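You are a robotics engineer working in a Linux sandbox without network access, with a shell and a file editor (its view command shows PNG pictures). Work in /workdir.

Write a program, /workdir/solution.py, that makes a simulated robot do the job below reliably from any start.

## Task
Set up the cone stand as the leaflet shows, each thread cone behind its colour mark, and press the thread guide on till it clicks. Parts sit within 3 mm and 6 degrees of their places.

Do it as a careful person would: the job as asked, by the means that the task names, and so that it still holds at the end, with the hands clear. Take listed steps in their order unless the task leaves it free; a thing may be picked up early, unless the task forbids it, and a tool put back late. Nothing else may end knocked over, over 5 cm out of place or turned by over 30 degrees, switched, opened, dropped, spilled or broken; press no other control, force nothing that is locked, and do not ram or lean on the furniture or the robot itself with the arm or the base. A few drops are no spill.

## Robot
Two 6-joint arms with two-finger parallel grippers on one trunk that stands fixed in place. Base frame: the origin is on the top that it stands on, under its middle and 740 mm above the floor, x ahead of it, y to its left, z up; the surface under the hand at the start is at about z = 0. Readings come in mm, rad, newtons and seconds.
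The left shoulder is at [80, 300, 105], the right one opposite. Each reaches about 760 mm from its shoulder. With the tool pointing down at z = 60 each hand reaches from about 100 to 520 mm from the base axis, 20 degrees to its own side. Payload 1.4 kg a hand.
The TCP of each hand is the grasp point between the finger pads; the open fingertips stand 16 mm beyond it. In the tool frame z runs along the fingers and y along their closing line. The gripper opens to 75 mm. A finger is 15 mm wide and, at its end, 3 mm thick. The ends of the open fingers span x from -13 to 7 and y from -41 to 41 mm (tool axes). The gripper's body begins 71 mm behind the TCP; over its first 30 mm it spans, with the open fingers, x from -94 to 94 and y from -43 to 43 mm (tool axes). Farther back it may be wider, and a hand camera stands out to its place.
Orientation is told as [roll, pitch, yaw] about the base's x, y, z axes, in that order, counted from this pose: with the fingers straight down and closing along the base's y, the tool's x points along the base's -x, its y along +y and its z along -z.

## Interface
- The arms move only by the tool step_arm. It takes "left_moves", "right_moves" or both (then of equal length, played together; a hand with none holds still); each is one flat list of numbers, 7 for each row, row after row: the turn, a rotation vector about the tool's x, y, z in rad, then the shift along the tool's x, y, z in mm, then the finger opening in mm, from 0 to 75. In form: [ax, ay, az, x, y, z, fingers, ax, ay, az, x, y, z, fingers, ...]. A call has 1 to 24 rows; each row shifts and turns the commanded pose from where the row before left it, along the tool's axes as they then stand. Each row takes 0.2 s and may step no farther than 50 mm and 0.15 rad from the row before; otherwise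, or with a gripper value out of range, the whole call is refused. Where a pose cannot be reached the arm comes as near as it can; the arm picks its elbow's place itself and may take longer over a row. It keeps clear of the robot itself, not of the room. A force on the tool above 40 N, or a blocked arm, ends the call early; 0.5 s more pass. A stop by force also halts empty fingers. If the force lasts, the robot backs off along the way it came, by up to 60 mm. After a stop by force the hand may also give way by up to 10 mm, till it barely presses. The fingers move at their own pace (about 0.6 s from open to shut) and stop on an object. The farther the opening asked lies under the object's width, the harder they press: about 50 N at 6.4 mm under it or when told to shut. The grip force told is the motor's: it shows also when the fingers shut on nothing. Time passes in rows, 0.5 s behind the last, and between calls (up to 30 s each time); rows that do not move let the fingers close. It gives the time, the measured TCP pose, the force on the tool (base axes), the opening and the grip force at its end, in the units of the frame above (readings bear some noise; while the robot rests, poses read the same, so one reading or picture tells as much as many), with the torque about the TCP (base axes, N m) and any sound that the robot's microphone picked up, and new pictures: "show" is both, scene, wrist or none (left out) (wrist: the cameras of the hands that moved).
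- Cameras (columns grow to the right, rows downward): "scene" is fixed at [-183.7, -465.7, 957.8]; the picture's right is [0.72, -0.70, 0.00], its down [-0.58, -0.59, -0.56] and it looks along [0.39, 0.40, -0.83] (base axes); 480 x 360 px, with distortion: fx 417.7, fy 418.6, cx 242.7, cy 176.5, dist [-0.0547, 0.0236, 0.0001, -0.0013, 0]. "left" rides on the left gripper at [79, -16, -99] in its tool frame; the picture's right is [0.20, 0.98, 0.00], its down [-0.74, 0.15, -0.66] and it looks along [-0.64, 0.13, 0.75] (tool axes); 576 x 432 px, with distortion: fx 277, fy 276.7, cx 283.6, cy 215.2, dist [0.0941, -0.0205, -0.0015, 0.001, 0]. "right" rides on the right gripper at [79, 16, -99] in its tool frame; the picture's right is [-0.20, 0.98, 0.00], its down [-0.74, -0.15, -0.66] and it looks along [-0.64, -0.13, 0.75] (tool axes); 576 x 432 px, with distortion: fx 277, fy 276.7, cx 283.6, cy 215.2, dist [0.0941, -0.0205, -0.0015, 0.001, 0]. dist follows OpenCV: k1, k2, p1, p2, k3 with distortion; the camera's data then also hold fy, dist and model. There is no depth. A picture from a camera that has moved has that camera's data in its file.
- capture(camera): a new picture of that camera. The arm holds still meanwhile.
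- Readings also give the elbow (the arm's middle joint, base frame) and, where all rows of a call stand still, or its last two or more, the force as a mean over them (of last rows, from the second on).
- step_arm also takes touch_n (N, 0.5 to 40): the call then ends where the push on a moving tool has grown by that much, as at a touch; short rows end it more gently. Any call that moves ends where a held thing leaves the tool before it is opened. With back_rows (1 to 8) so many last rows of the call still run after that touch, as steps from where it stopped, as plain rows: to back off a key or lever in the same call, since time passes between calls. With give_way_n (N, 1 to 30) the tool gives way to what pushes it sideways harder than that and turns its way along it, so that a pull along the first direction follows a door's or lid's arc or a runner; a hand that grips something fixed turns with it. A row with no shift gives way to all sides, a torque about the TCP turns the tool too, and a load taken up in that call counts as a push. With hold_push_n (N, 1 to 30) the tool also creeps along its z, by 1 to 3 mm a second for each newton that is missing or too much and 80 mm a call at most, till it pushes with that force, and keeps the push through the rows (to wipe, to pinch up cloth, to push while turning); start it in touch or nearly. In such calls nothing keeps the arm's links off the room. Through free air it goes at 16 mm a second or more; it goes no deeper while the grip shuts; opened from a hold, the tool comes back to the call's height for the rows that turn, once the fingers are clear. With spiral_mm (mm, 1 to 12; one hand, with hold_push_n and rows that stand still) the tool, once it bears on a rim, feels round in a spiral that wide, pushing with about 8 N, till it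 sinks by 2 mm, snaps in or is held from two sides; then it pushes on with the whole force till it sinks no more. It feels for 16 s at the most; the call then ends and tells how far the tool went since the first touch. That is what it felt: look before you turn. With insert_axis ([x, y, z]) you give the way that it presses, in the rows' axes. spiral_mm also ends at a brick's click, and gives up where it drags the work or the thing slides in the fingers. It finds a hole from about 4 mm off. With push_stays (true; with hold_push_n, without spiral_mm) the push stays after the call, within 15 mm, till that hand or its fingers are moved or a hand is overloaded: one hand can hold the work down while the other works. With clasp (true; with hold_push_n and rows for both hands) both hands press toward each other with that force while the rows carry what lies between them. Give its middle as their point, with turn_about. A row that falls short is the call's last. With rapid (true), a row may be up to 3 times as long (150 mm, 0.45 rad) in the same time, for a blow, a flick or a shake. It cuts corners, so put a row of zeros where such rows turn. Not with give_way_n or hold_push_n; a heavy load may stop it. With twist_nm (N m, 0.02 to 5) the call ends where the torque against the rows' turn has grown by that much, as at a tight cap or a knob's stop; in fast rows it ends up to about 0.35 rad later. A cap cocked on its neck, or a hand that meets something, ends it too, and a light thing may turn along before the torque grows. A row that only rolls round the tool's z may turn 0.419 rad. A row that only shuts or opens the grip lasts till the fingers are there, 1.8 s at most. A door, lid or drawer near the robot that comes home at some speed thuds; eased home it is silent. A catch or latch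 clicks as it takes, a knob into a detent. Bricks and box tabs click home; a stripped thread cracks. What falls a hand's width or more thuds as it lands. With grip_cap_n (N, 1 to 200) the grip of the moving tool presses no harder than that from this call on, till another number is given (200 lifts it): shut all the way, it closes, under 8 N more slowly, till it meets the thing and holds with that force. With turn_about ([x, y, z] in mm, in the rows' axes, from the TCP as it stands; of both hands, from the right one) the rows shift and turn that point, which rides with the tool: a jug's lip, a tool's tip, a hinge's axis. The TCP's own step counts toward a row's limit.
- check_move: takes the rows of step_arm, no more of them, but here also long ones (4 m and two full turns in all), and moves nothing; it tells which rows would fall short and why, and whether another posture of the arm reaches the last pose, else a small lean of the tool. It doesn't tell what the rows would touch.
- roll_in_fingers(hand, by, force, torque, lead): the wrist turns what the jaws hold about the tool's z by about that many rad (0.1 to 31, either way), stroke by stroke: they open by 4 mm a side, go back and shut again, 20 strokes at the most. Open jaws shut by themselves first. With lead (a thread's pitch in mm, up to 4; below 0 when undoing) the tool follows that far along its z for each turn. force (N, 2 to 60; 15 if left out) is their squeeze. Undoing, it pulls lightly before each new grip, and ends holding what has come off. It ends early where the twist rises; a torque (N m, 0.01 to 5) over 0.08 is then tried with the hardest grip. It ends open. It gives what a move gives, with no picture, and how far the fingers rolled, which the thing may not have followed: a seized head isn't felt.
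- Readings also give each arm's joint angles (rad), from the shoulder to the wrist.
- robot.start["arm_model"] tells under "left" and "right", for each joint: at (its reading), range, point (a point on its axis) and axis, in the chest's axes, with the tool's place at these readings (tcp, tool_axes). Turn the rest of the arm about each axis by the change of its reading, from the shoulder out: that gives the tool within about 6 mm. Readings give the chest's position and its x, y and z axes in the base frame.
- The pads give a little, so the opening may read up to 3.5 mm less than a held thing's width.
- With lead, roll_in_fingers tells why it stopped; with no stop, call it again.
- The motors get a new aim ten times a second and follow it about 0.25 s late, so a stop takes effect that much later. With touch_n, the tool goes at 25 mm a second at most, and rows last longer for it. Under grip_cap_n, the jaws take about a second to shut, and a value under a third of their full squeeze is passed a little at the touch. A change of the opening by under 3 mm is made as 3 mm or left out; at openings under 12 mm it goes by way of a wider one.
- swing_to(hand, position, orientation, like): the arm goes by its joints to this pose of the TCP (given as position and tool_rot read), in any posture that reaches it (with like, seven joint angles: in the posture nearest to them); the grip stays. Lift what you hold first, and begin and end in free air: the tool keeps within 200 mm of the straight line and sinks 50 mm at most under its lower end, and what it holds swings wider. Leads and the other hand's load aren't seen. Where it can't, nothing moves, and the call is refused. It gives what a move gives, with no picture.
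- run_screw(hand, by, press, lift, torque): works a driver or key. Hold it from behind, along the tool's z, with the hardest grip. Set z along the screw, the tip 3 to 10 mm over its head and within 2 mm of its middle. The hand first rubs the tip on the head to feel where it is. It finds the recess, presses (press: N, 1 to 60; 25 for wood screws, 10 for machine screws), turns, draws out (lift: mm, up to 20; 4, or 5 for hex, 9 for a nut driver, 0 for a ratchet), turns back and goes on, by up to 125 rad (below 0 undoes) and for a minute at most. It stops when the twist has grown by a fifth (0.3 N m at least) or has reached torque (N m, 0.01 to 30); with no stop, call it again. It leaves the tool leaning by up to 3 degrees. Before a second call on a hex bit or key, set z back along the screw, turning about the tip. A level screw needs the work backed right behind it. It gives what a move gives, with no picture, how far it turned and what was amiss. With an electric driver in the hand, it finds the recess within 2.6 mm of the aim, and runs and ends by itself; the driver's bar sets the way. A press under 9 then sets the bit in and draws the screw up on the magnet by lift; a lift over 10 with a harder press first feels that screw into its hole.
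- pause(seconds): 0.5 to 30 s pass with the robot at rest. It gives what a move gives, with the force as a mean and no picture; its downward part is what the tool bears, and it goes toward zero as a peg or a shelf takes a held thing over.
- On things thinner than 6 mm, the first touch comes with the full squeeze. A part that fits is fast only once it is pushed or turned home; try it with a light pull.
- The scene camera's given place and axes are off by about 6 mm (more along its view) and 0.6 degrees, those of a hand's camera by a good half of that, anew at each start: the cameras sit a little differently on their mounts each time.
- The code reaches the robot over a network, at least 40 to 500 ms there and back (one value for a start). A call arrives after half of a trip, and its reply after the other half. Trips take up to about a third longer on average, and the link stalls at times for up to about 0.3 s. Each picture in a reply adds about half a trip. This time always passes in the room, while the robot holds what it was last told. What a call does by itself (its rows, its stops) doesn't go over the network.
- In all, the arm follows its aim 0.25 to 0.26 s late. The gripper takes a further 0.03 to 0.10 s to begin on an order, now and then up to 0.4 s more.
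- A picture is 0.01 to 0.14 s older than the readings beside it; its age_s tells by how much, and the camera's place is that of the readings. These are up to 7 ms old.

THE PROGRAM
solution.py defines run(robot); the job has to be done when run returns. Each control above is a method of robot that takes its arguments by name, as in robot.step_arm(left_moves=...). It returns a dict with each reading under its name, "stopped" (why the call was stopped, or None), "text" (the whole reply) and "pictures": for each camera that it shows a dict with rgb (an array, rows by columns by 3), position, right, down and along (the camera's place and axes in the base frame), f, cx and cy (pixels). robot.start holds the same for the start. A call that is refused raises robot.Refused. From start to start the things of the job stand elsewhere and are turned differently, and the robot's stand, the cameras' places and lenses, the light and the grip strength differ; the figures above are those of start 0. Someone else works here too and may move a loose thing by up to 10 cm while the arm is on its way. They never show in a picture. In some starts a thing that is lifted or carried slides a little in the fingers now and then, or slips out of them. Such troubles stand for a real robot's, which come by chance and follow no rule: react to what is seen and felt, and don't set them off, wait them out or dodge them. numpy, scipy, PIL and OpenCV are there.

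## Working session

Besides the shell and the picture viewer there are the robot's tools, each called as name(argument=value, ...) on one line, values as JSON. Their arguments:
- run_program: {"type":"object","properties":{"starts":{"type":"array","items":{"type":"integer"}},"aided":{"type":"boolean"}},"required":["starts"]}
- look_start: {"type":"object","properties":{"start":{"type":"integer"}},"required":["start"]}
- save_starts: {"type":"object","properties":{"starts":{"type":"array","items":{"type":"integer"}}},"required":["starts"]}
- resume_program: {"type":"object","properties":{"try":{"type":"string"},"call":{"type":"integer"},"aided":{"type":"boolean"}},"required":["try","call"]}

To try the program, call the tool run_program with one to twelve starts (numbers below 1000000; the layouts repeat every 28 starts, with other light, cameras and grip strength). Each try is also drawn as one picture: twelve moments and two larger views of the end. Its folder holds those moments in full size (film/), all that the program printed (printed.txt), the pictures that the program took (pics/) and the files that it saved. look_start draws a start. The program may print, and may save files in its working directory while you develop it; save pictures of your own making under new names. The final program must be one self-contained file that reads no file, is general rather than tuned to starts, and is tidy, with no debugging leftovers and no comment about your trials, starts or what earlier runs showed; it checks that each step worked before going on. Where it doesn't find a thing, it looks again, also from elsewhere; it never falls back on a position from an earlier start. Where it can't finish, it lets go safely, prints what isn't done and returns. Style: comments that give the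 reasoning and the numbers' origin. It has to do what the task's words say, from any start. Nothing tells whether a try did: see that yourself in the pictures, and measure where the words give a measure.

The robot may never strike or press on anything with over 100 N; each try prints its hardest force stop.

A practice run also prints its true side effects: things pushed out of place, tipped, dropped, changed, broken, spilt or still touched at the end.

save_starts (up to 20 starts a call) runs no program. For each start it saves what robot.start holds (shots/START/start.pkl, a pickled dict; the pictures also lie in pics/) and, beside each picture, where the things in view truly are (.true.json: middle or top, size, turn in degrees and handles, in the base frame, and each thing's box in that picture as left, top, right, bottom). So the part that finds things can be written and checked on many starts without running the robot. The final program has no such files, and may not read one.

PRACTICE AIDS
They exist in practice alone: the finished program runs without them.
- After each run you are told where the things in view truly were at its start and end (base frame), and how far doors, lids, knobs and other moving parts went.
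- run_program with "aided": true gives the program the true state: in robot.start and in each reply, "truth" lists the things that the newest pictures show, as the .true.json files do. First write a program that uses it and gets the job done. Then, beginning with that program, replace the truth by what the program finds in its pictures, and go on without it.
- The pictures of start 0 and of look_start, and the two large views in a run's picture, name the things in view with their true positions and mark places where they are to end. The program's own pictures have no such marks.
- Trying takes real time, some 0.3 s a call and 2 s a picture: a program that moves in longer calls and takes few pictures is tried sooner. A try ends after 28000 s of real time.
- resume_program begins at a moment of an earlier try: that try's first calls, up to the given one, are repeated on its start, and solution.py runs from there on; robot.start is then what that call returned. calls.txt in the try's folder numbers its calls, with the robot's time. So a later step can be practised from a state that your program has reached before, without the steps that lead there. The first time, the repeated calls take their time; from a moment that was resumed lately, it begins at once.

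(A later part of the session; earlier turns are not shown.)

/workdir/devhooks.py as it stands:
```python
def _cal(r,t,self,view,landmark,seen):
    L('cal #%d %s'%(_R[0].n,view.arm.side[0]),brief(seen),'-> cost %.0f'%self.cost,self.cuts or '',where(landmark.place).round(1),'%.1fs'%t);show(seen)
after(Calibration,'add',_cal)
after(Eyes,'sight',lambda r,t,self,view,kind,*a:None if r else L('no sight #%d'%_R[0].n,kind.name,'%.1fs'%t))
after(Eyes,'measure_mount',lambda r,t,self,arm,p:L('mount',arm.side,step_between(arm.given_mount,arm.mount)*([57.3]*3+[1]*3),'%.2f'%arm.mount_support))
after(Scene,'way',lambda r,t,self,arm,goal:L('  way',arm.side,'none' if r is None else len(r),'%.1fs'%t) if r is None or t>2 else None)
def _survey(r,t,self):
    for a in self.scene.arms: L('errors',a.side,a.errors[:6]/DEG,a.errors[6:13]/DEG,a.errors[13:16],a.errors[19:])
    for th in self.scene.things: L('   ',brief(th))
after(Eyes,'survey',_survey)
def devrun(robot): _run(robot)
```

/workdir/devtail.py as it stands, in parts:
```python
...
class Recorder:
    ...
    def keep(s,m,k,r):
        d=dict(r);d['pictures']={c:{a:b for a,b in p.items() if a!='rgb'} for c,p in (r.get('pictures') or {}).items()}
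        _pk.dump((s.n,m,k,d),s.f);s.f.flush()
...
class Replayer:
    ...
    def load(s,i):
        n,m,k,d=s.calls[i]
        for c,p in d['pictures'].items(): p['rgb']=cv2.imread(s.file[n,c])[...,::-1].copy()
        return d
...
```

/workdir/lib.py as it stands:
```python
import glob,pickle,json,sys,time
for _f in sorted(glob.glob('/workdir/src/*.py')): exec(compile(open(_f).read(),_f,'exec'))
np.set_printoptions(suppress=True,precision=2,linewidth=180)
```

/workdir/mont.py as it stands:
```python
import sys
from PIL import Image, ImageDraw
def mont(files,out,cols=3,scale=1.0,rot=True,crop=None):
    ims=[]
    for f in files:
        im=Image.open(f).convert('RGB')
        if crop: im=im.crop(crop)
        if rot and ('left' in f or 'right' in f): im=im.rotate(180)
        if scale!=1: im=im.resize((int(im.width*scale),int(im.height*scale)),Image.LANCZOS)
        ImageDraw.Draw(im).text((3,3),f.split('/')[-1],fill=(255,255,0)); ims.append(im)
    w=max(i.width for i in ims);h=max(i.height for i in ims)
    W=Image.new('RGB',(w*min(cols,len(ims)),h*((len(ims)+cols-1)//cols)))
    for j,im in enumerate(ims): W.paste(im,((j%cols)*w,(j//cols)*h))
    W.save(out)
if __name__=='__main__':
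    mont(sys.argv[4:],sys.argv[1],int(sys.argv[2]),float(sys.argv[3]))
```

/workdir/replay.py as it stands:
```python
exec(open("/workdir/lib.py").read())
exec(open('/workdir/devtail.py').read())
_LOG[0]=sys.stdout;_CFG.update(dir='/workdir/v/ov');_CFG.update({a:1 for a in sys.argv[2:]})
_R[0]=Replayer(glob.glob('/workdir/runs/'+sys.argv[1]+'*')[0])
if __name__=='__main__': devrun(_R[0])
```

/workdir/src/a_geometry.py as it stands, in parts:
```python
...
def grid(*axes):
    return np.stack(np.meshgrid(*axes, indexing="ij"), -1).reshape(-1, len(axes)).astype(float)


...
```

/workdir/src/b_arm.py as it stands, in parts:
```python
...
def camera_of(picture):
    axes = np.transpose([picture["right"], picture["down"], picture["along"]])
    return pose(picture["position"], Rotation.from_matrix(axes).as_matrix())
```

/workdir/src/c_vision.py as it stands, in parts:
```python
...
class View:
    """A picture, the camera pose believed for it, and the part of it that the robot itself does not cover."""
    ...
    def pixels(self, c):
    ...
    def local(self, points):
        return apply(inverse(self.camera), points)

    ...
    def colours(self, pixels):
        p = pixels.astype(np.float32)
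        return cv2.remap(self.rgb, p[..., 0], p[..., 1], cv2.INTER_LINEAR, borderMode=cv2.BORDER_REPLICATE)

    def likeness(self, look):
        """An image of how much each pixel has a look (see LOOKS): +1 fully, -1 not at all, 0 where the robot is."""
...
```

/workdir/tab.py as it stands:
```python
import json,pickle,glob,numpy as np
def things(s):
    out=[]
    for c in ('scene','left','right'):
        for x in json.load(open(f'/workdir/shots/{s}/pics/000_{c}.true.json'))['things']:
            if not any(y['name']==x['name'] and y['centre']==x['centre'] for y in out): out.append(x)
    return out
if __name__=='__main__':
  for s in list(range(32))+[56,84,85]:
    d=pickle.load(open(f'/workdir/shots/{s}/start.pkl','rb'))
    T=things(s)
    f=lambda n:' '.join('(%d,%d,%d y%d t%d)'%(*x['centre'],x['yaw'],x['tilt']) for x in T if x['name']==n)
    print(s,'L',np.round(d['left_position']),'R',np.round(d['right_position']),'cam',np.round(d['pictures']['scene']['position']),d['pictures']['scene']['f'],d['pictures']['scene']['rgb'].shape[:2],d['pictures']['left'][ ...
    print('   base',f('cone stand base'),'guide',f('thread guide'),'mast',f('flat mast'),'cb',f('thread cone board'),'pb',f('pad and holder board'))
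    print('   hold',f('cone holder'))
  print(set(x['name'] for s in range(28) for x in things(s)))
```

View /workdir/v/m.png

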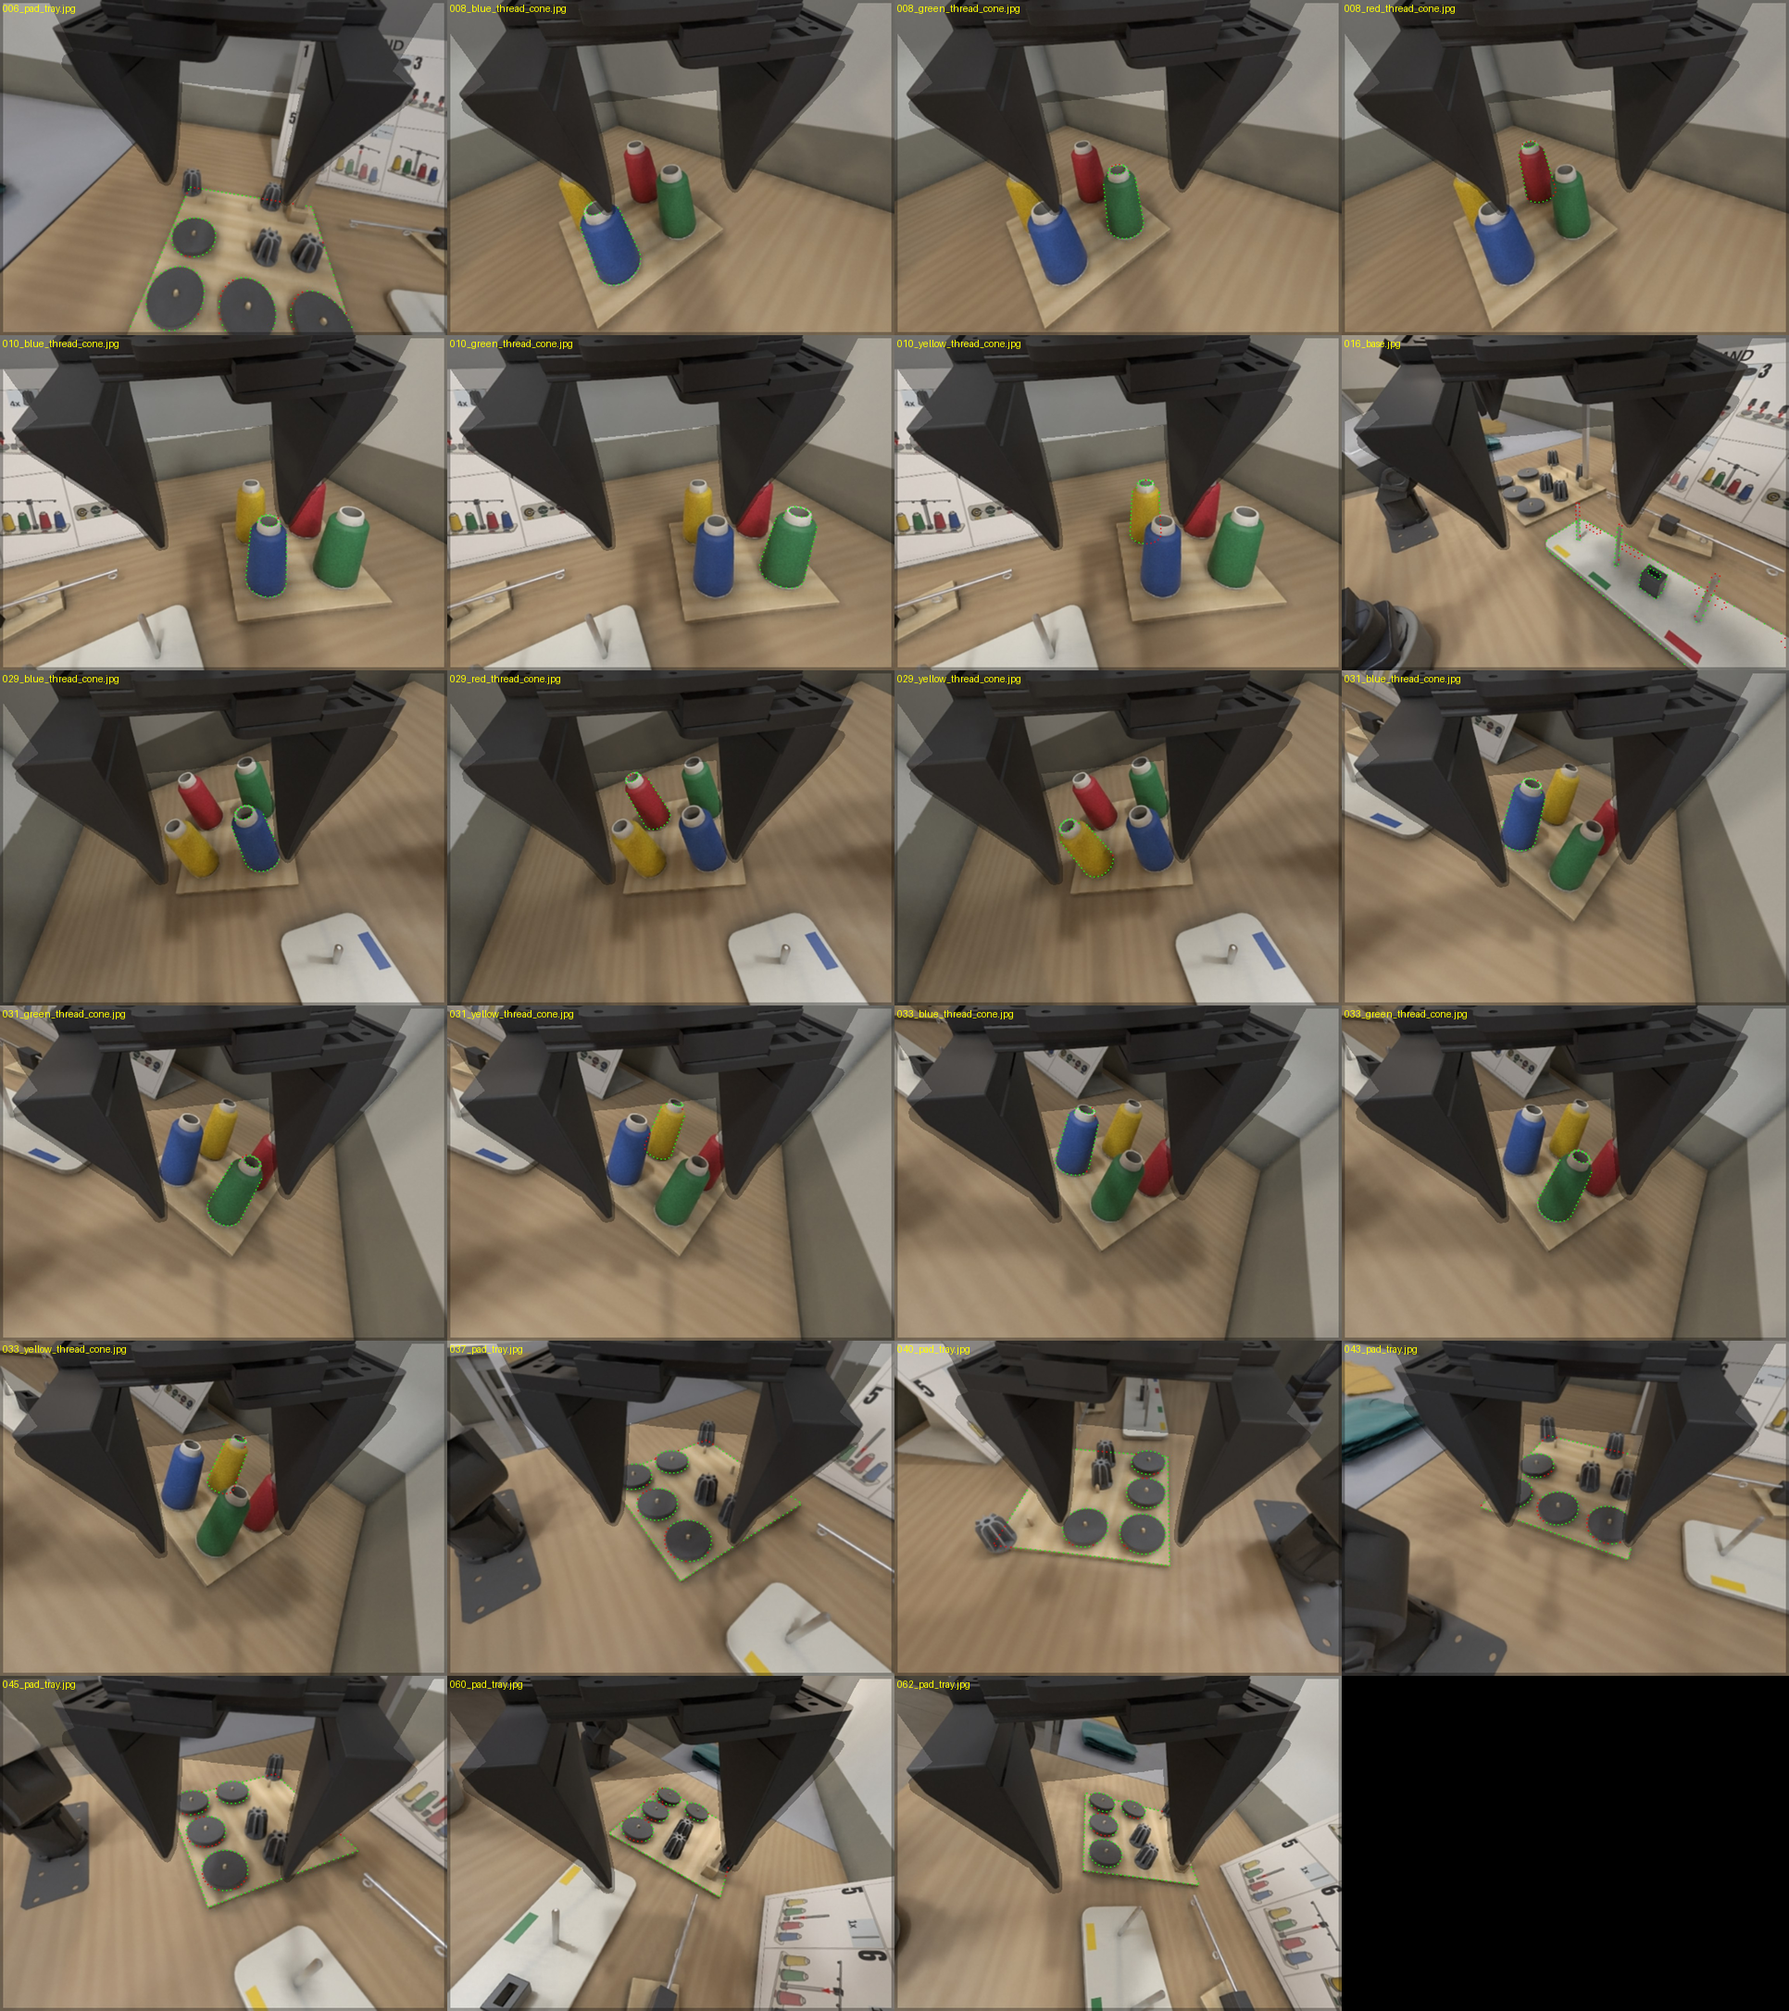

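```bash
cd /workdir; python3 replay.py 010 fits 2>&1 | grep -i "base" | head -40; python3 - <<'E'
exec(open('/workdir/lib.py').read())
import sys
sys.argv=['','010']
exec(open('/workdir/devtail.py').read())
R=Replayer('/workdir/runs/010_start3')
ims=[]
for i,(n,m,k,d) in enumerate(R.calls):
    if n in (12,14,16,20,22,48):
        p=list(R.load(i)['pictures'].values())[0];v=View(p,camera_of(p));l=v.likeness('pale')
        ims.append(np.vstack([p['rgb'][::-1,::-1],np.repeat(((l[::-1,::-1]+1)*127).astype(np.uint8)[...,None],3,2)]))
cv2.imwrite('v/m.png',cv2.resize(np.hstack(ims)[...,::-1],None,fx=.45,fy=.45,interpolation=cv2.INTER_AREA))
E
```

```text
     fit@12 v1 base [264.1 -63.4   3.1] y96.9 l0.9 s0.26 n84
     fit@12 v1 base [264.9 -53.8  -0. ] y-83.5 l0.5 s0.30 n91
     fit@12 v1 base [ 270.5 -101.4    0.5] y95.1 l1.5 s0.36 n90
no sight #12 base 0.8s
     fit@14 v1 base [547.5 -79.1   6.6] y88.1 l3.1 s0.43 n53
     fit@14 v1 base [530.7 -85.3   4. ] y-91.4 l8.3 s0.43 n44
     fit@14 v1 base [ 547.3 -101.7    1.6] y89.9 l2.5 s0.26 n50
no sight #14 base 0.7s
     fit@16 v1 base [261.7 -65.2   7.8] y95.9 l2.7 s0.32 n88
     fit@16 v1 base [265.  -56.1   1.8] y-83.6 l0.8 s0.31 n86
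     fit@16 v1 base [ 270.4 -111.2    2.6] y96.8 l1.5 s0.66 n153
cal #16 r base [ 270.4 -111.2    2.6] y96.8 l1.5 s0.66 n153 -> cost 16  [ 271.6 -113.5    0. ] 1.0s
     fit@20 v1 base [ 269.5 -110.2    0.8] y95.9 l0.4 s0.60 n101
     fit@20 v1 base [261.5 -33.3   9.6] y95.8 l11.1 s0.26 n43
     fit@20 v1 base [ 269.6 -110.1    0.6] y95.9 l0.4 s0.60 n101
no sight #20 base 0.1s
     fit@22 v1 base [ 271.7 -110.1    0.1] y96.1 l0.4 s0.58 n94
     fit@22 v1 base [ 269.5 -152.9    4.3] y95.3 l1.0 s0.30 n59
     fit@22 v1 base [256.5 -68.6   8.1] y96.5 l2.0 s0.33 n61
no sight #22 base 0.1s
     fit@24 v1 base [ 271.7 -111.2    0.2] y96.0 l0.6 s0.57 n93
     fit@24 v1 base [253.9 -70.6   9.9] y96.1 l2.1 s0.36 n69
     fit@24 v1 base [ 271.6 -154.     3. ] y95.4 l0.7 s0.29 n59
no sight #24 base 0.1s
     fit@26 v1 base [ 270.4 -110.8    0.7] y95.6 l0.4 s0.59 n99
     fit@26 v1 base [ 270.6 -110.8    0.5] y95.7 l0.4 s0.59 n99
     fit@26 v1 base [264.5 -33.1  -1.1] y96.2 l0.6 s0.32 n77
no sight #26 base 0.1s
     fit@48 v1 base [ 270.9 -127.1    5.3] y94.1 l0.2 s0.57 n119
     fit@48 v1 base [ 276.8 -206.8    3.1] y95.8 l6.6 s0.29 n48
     fit@48 v1 base [ 277.8 -214.1    1.5] y94.4 l4.0 s0.34 n50
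no sight #48 base 0.1s
     fit@50 v1 base [ 270.1 -129.     4.8] y93.9 l0.3 s0.57 n118
     fit@50 v1 base [ 281.9 -168.    -4.9] y96.9 l3.2 s0.25 n59
     fit@50 v1 base [ 280.6 -204.9    0.2] y96.5 l2.4 s0.26 n55
no sight #50 base 0.1s
     fit@53 v1 base [285.  -84.3  24.5] y94.3 l4.7 s0.34 n49
     fit@53 v1 base [ 290.6 -159.4   25.2] y93.8 l3.7 s0.34 n41
     fit@53 v1 base [282.  -98.2  24.3] y91.5 l1.6 s0.37 n71
no sight #53 base 0.1s
```

View /workdir/v/m.png

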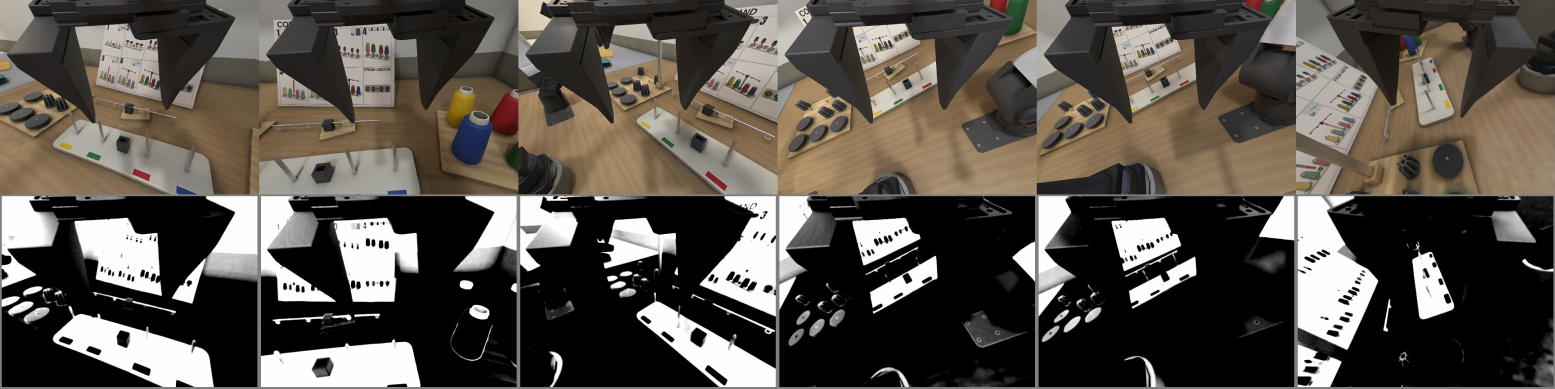

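```bash
cd /workdir; python3 mont.py v/m.png 7 0.55 $(for s in $(seq 0 27); do echo shots/$s/pics/000_scene.png; done)
```

```text
(no output)
```

View /workdir/v/m.png

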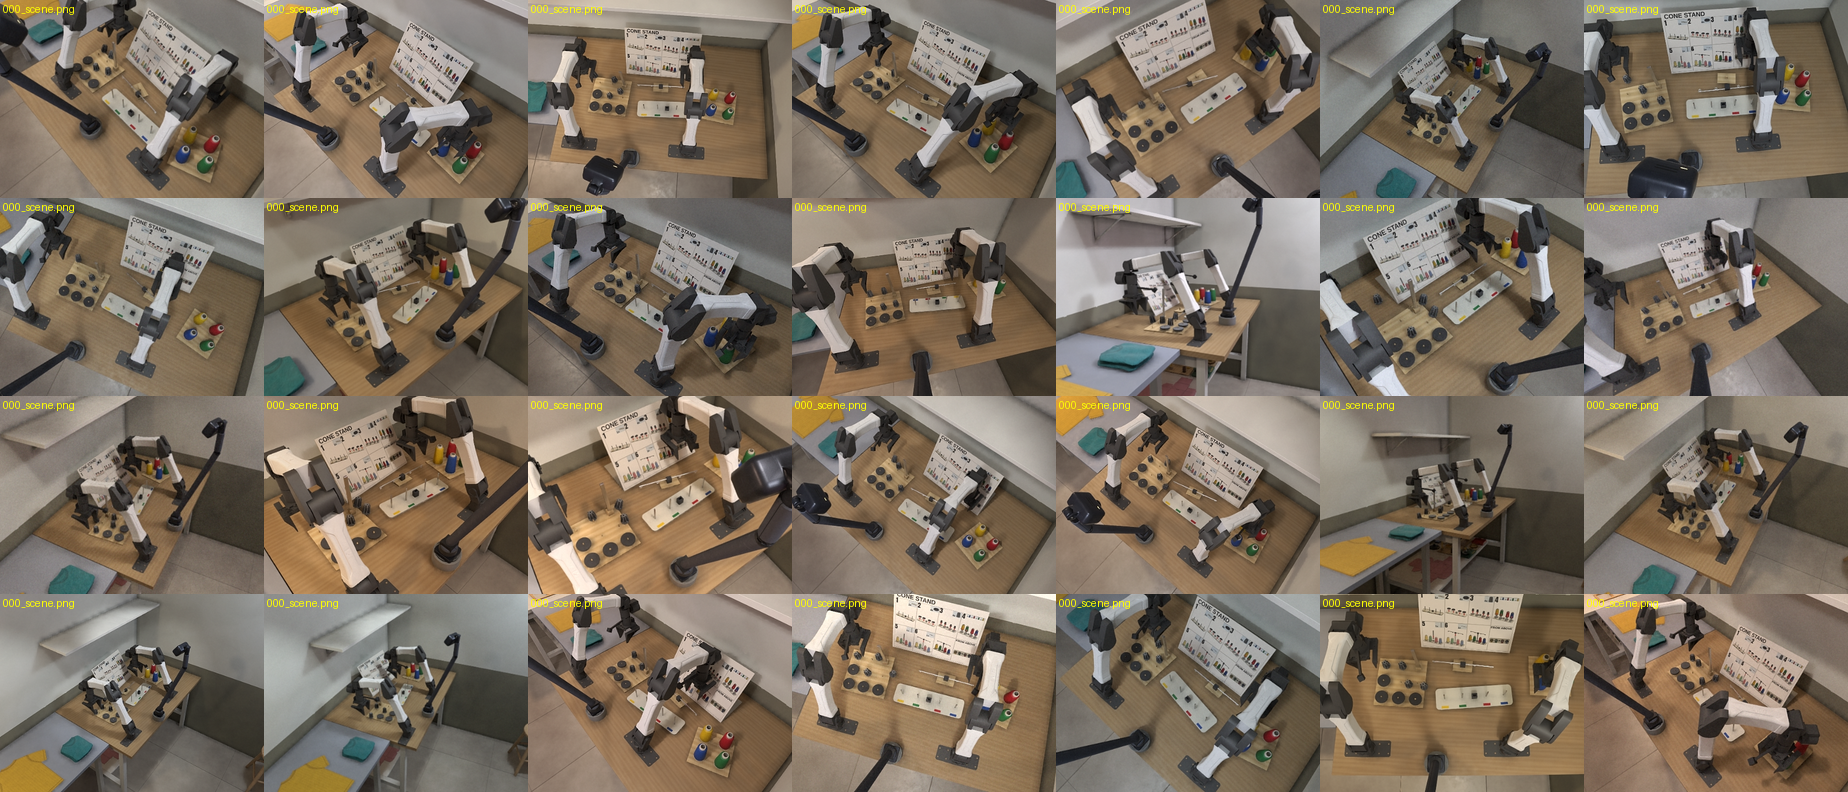

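```bash
cd /workdir; python3 - <<'E'
exec(open('/workdir/lib.py').read())
from tab import things
ims=[]
for s in (2,3,6,7,10,13,17,18,24,25,26,4):
    d=pickle.load(open(f'shots/{s}/start.pkl','rb'));p=d['pictures']['scene'];v=View(p,camera_of(p))
    c=[x for x in things(s) if 'thread cone' in x['name'] and 'board' not in x['name']];m=np.mean([x['centre'] for x in c],0)
    g=grid(np.arange(800,-100,-3.),np.arange(200,-400,-3.),(0,))+(0,m[1],0)
    im=v.colours(v.pixels(v.local(g)).reshape(300,200,2)).astype(np.uint8).copy()
    for dy in (0,-170,-250): cv2.line(im,(int((200-dy)/3),0),(int((200-dy)/3),300),(255,0,0),1)
    cv2.line(im,(0,int((800-650)/3)),(200,int((800-650)/3)),(0,0,255),1)
    cv2.putText(im,'%d %d'%(s,m[1]),(3,12),0,.4,(255,255,0));ims.append(im)
cv2.imwrite('v/m.png',np.vstack([np.hstack(ims[:6]),np.hstack(ims[6:])])[...,::-1])
E
```

```text
(no output)
```

View /workdir/v/m.png

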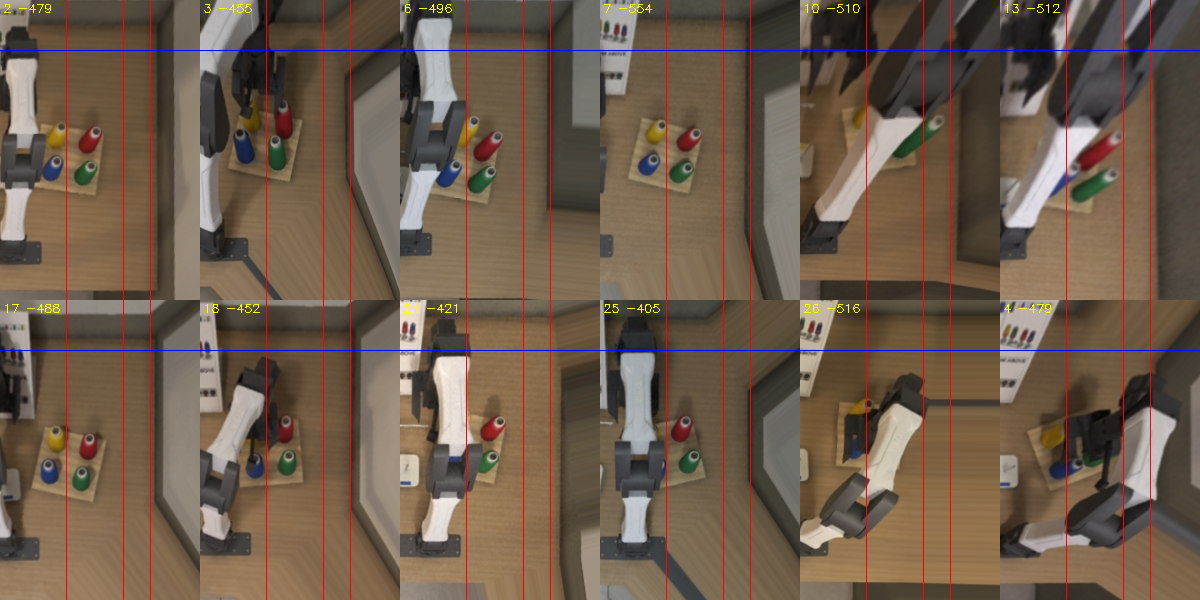

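```bash
cd /workdir; cat plantest.py; grep -n "stopped" -r runs/00[2-8]*/printed.txt | head -5; python3 - <<'E'
import pickle
f=open('/workdir/runs/010_start3/calls.pkl','rb')
c=[pickle.load(f) for _ in range(3)]
print(c[2][3]['text']);print(list(c[2][3]))
E
```

```text
from lib import *
from tab import things
def layout(s):
    T=things(s)
    for k in range(s+28,90,28):
        try: T+=[t for t in things(k) if not any(u['name']==t['name'] and norm(np.subtract(u['centre'],t['centre']))<5 for u in T)]
        except Exception: pass
    class R: start=pickle.load(open(f'shots/{s}/start.pkl','rb'))
    sc=Scene([Arm(R,'left'),Arm(R,'right')]);g=lambda n:[t for t in T if t['name']==n]
    up=lambda t,z=None:about(UP,t['yaw']*DEG,(*t['centre'][:2],t['foot_top_z'][0] if z is None else z))
    B=Thing(base(),up(g('cone stand base')[0]));sc.things.append(B)
    if g('flat mast'): P=up(g('flat mast')[0])@pose(-MAST_PLACE)
    else: P=up(g('pad and holder board')[0])
    sc.things+=[Thing(TRAY,P),Thing(MAST,P@pose(MAST_PLACE))]+[Thing(PAD,P@pose(p)) for p in PAD_PLACES]
    for t in g('cone holder'):
        if t['tilt']<5: sc.things.append(Thing(HOLDER,up(t)))
        else:
            d=(np.array(t['centre'])-where(P))*(1,1,0);l=inverse(P)[:3,:3]@d;l=l*(abs(l)==abs(l).max());d=unit(P[:3,:3]@l)
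            if t['tilt']>60: d=turn(UP*float(sys.argv[2] if len(sys.argv)>2 else 0)*DEG)@X
            sc.things.append(Thing(HOLDER,about(np.cross(UP,d),t['tilt']*DEG,t['centre'])@pose((0,0,-21))))
    for c in CONES:
        if g(c+' thread cone'): sc.things.append(Thing(CONES[c],up(g(c+' thread cone')[0])))
    t=g('thread guide')[0]
    G=up(t,8) if t['tilt']<45 else up(t,0)@about(UP,np.pi*(s==6))@GUIDE.stances[1]
    sc.things.append(Thing(GUIDE,G))
    r=up(g('guide rest')[0]) if g('guide rest') else up(t,0);sc.things.append(Thing(REST,r))
    sc.things.append(Thing(LEAFLET,pose((max(r[0,3],G[0,3])+68,where(B.place)[1]-40,0))))
    return sc,B
def park(sc,arm):
    arm.reading=shifted(aimed(arm.sign*60*DEG,25*DEG),arm.chain.foot+(110,arm.sign*190,220))
if __name__=='__main__':
  for s in eval(sys.argv[1]):
    sc,B=layout(s);t0=time.time();out=[]
    jobs=[(k,B.place@pose((u,0,z))) for k,z in((PAD,10),(HOLDER,18)) for u in SPINDLES[::-1 if B.place[1,0]<0 else 1]]+[(CONES[c],B.place@pose((u,0,18))) for c,u in zip(CONES,SPINDLES)]+[(MAST,B.place@pose((0,0,10))),(GUIDE,B.place@pose((0,0,186)))]
    for kind,seat in jobs:
        c=[t for t in sc.of(kind) if not t.seated]
        if not c: continue
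        if len(sys.argv)>3 and kind is not GUIDE: c[0].place=seat;c[0].seated=True;continue
        th=min(c,key=lambda t:norm(where(t.place)-where(seat)));o=kind.name[:1 if kind in CONES.values() else 6]+':'
        for leg in range(5):
            for a in sc.arms: park(sc,a)
            try: arm,grip,tool,goal=sc.route(th,seat)
            except Trouble as e: o+='FAIL';break
            last=np.allclose(goal,seat);H=Holds(sc,th,[grip],goal[None],0 if last else None);t2=H.best(0,sc.arms.index(arm),0)
            o+='%s%d'%(arm.side[0].upper(),np.degrees(np.arccos(-grip.tool[2,2]))*np.sign(grip.tool[0,2]+1e-6)+.5)+('w' if kind is MAST and grip.width>10 else '')
            if kind is GUIDE: o+='(%d,%d)'%tuple(np.degrees([np.arctan2(grip.tool[1,2],-grip.tool[2,2]),np.arcsin(grip.tool[0,2])]).round())+('' if last else str(where(goal)[:2])+str(int(yaw_of(goal)/DEG)))
            arm.width=grip.width+kind.play
            if sc.way(arm,arm.angles_for(tool@pose(-BACK_OFF*UP))) is None: o+='!a'
            arm.reading=shifted(tool,LIFT*UP);arm.load=th;arm.grasp=inverse(grip.tool);arm.width=grip.width
            if sc.way(arm,arm.angles_for(shifted(t2,H.rises[0]*UP))) is None: o+='!b'
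            arm.load=None;th.place=goal
            if last: break
        th.place=seat;th.seated=True;out.append(o)
    print(s,' '.join(out).replace('felt p','p').replace('cone h','h').replace('thread','G'),'%.0fs'%(time.time()-t0),flush=True)
clock: 4.7
left_position: [261.6, 297.7, 199.6]
left_tool_rot: [0.001, -0.358, -0.005]
left_force: [1.1, 0.5, 2.9]
left_ft_torque: [0.03, 0.03, -0.03]
left_opening: 75.1
left_gripper_force: 0.1
left_joint angles: [0.012, -0.375, 0.0, 1.824, 1.337, 1.574, 0.007]
left_elbow: [-16.8, 300.8, 351.0]
right_position: [386.4, -455.3, 120.4]
right_tool_rot: [-0.009, -0.011, -0.002]
right_force: [-0.5, -0.2, 0.5]
right_ft_torque: [-0.02, -0.01, 0.02]
right_opening: 75.1
right_gripper_force: 0.1
right_joint angles: [-0.394, 0.504, 0.0, 1.206, 1.419, 1.574, -0.393]
right_elbow: [196.1, -356.9, 336.0]
left joints allow a turn about the tool's z of: [2.269, -2.269]
chest position: [-0.0, -0.1, 104.8]
chest axes: [[1.0, 0.0, 0.0], [0.0, 1.0, 0.0], [0.0, 0.0, 1.0]]
['stopped', 'text', 'clock', 'left_position', 'left_tool_rot', 'left_force', 'left_ft_torque', 'left_opening', 'left_gripper_force', 'left_joint angles', 'left_elbow', 'right_position', 'right_tool_rot', 'right_force', 'right_ft_torque', 'right_opening', 'right_gripper_force', 'right_joint angles', 'right_elbow', "left joints allow a turn about the tool's z of", 'chest position', 'chest axes', 'pictures']
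```

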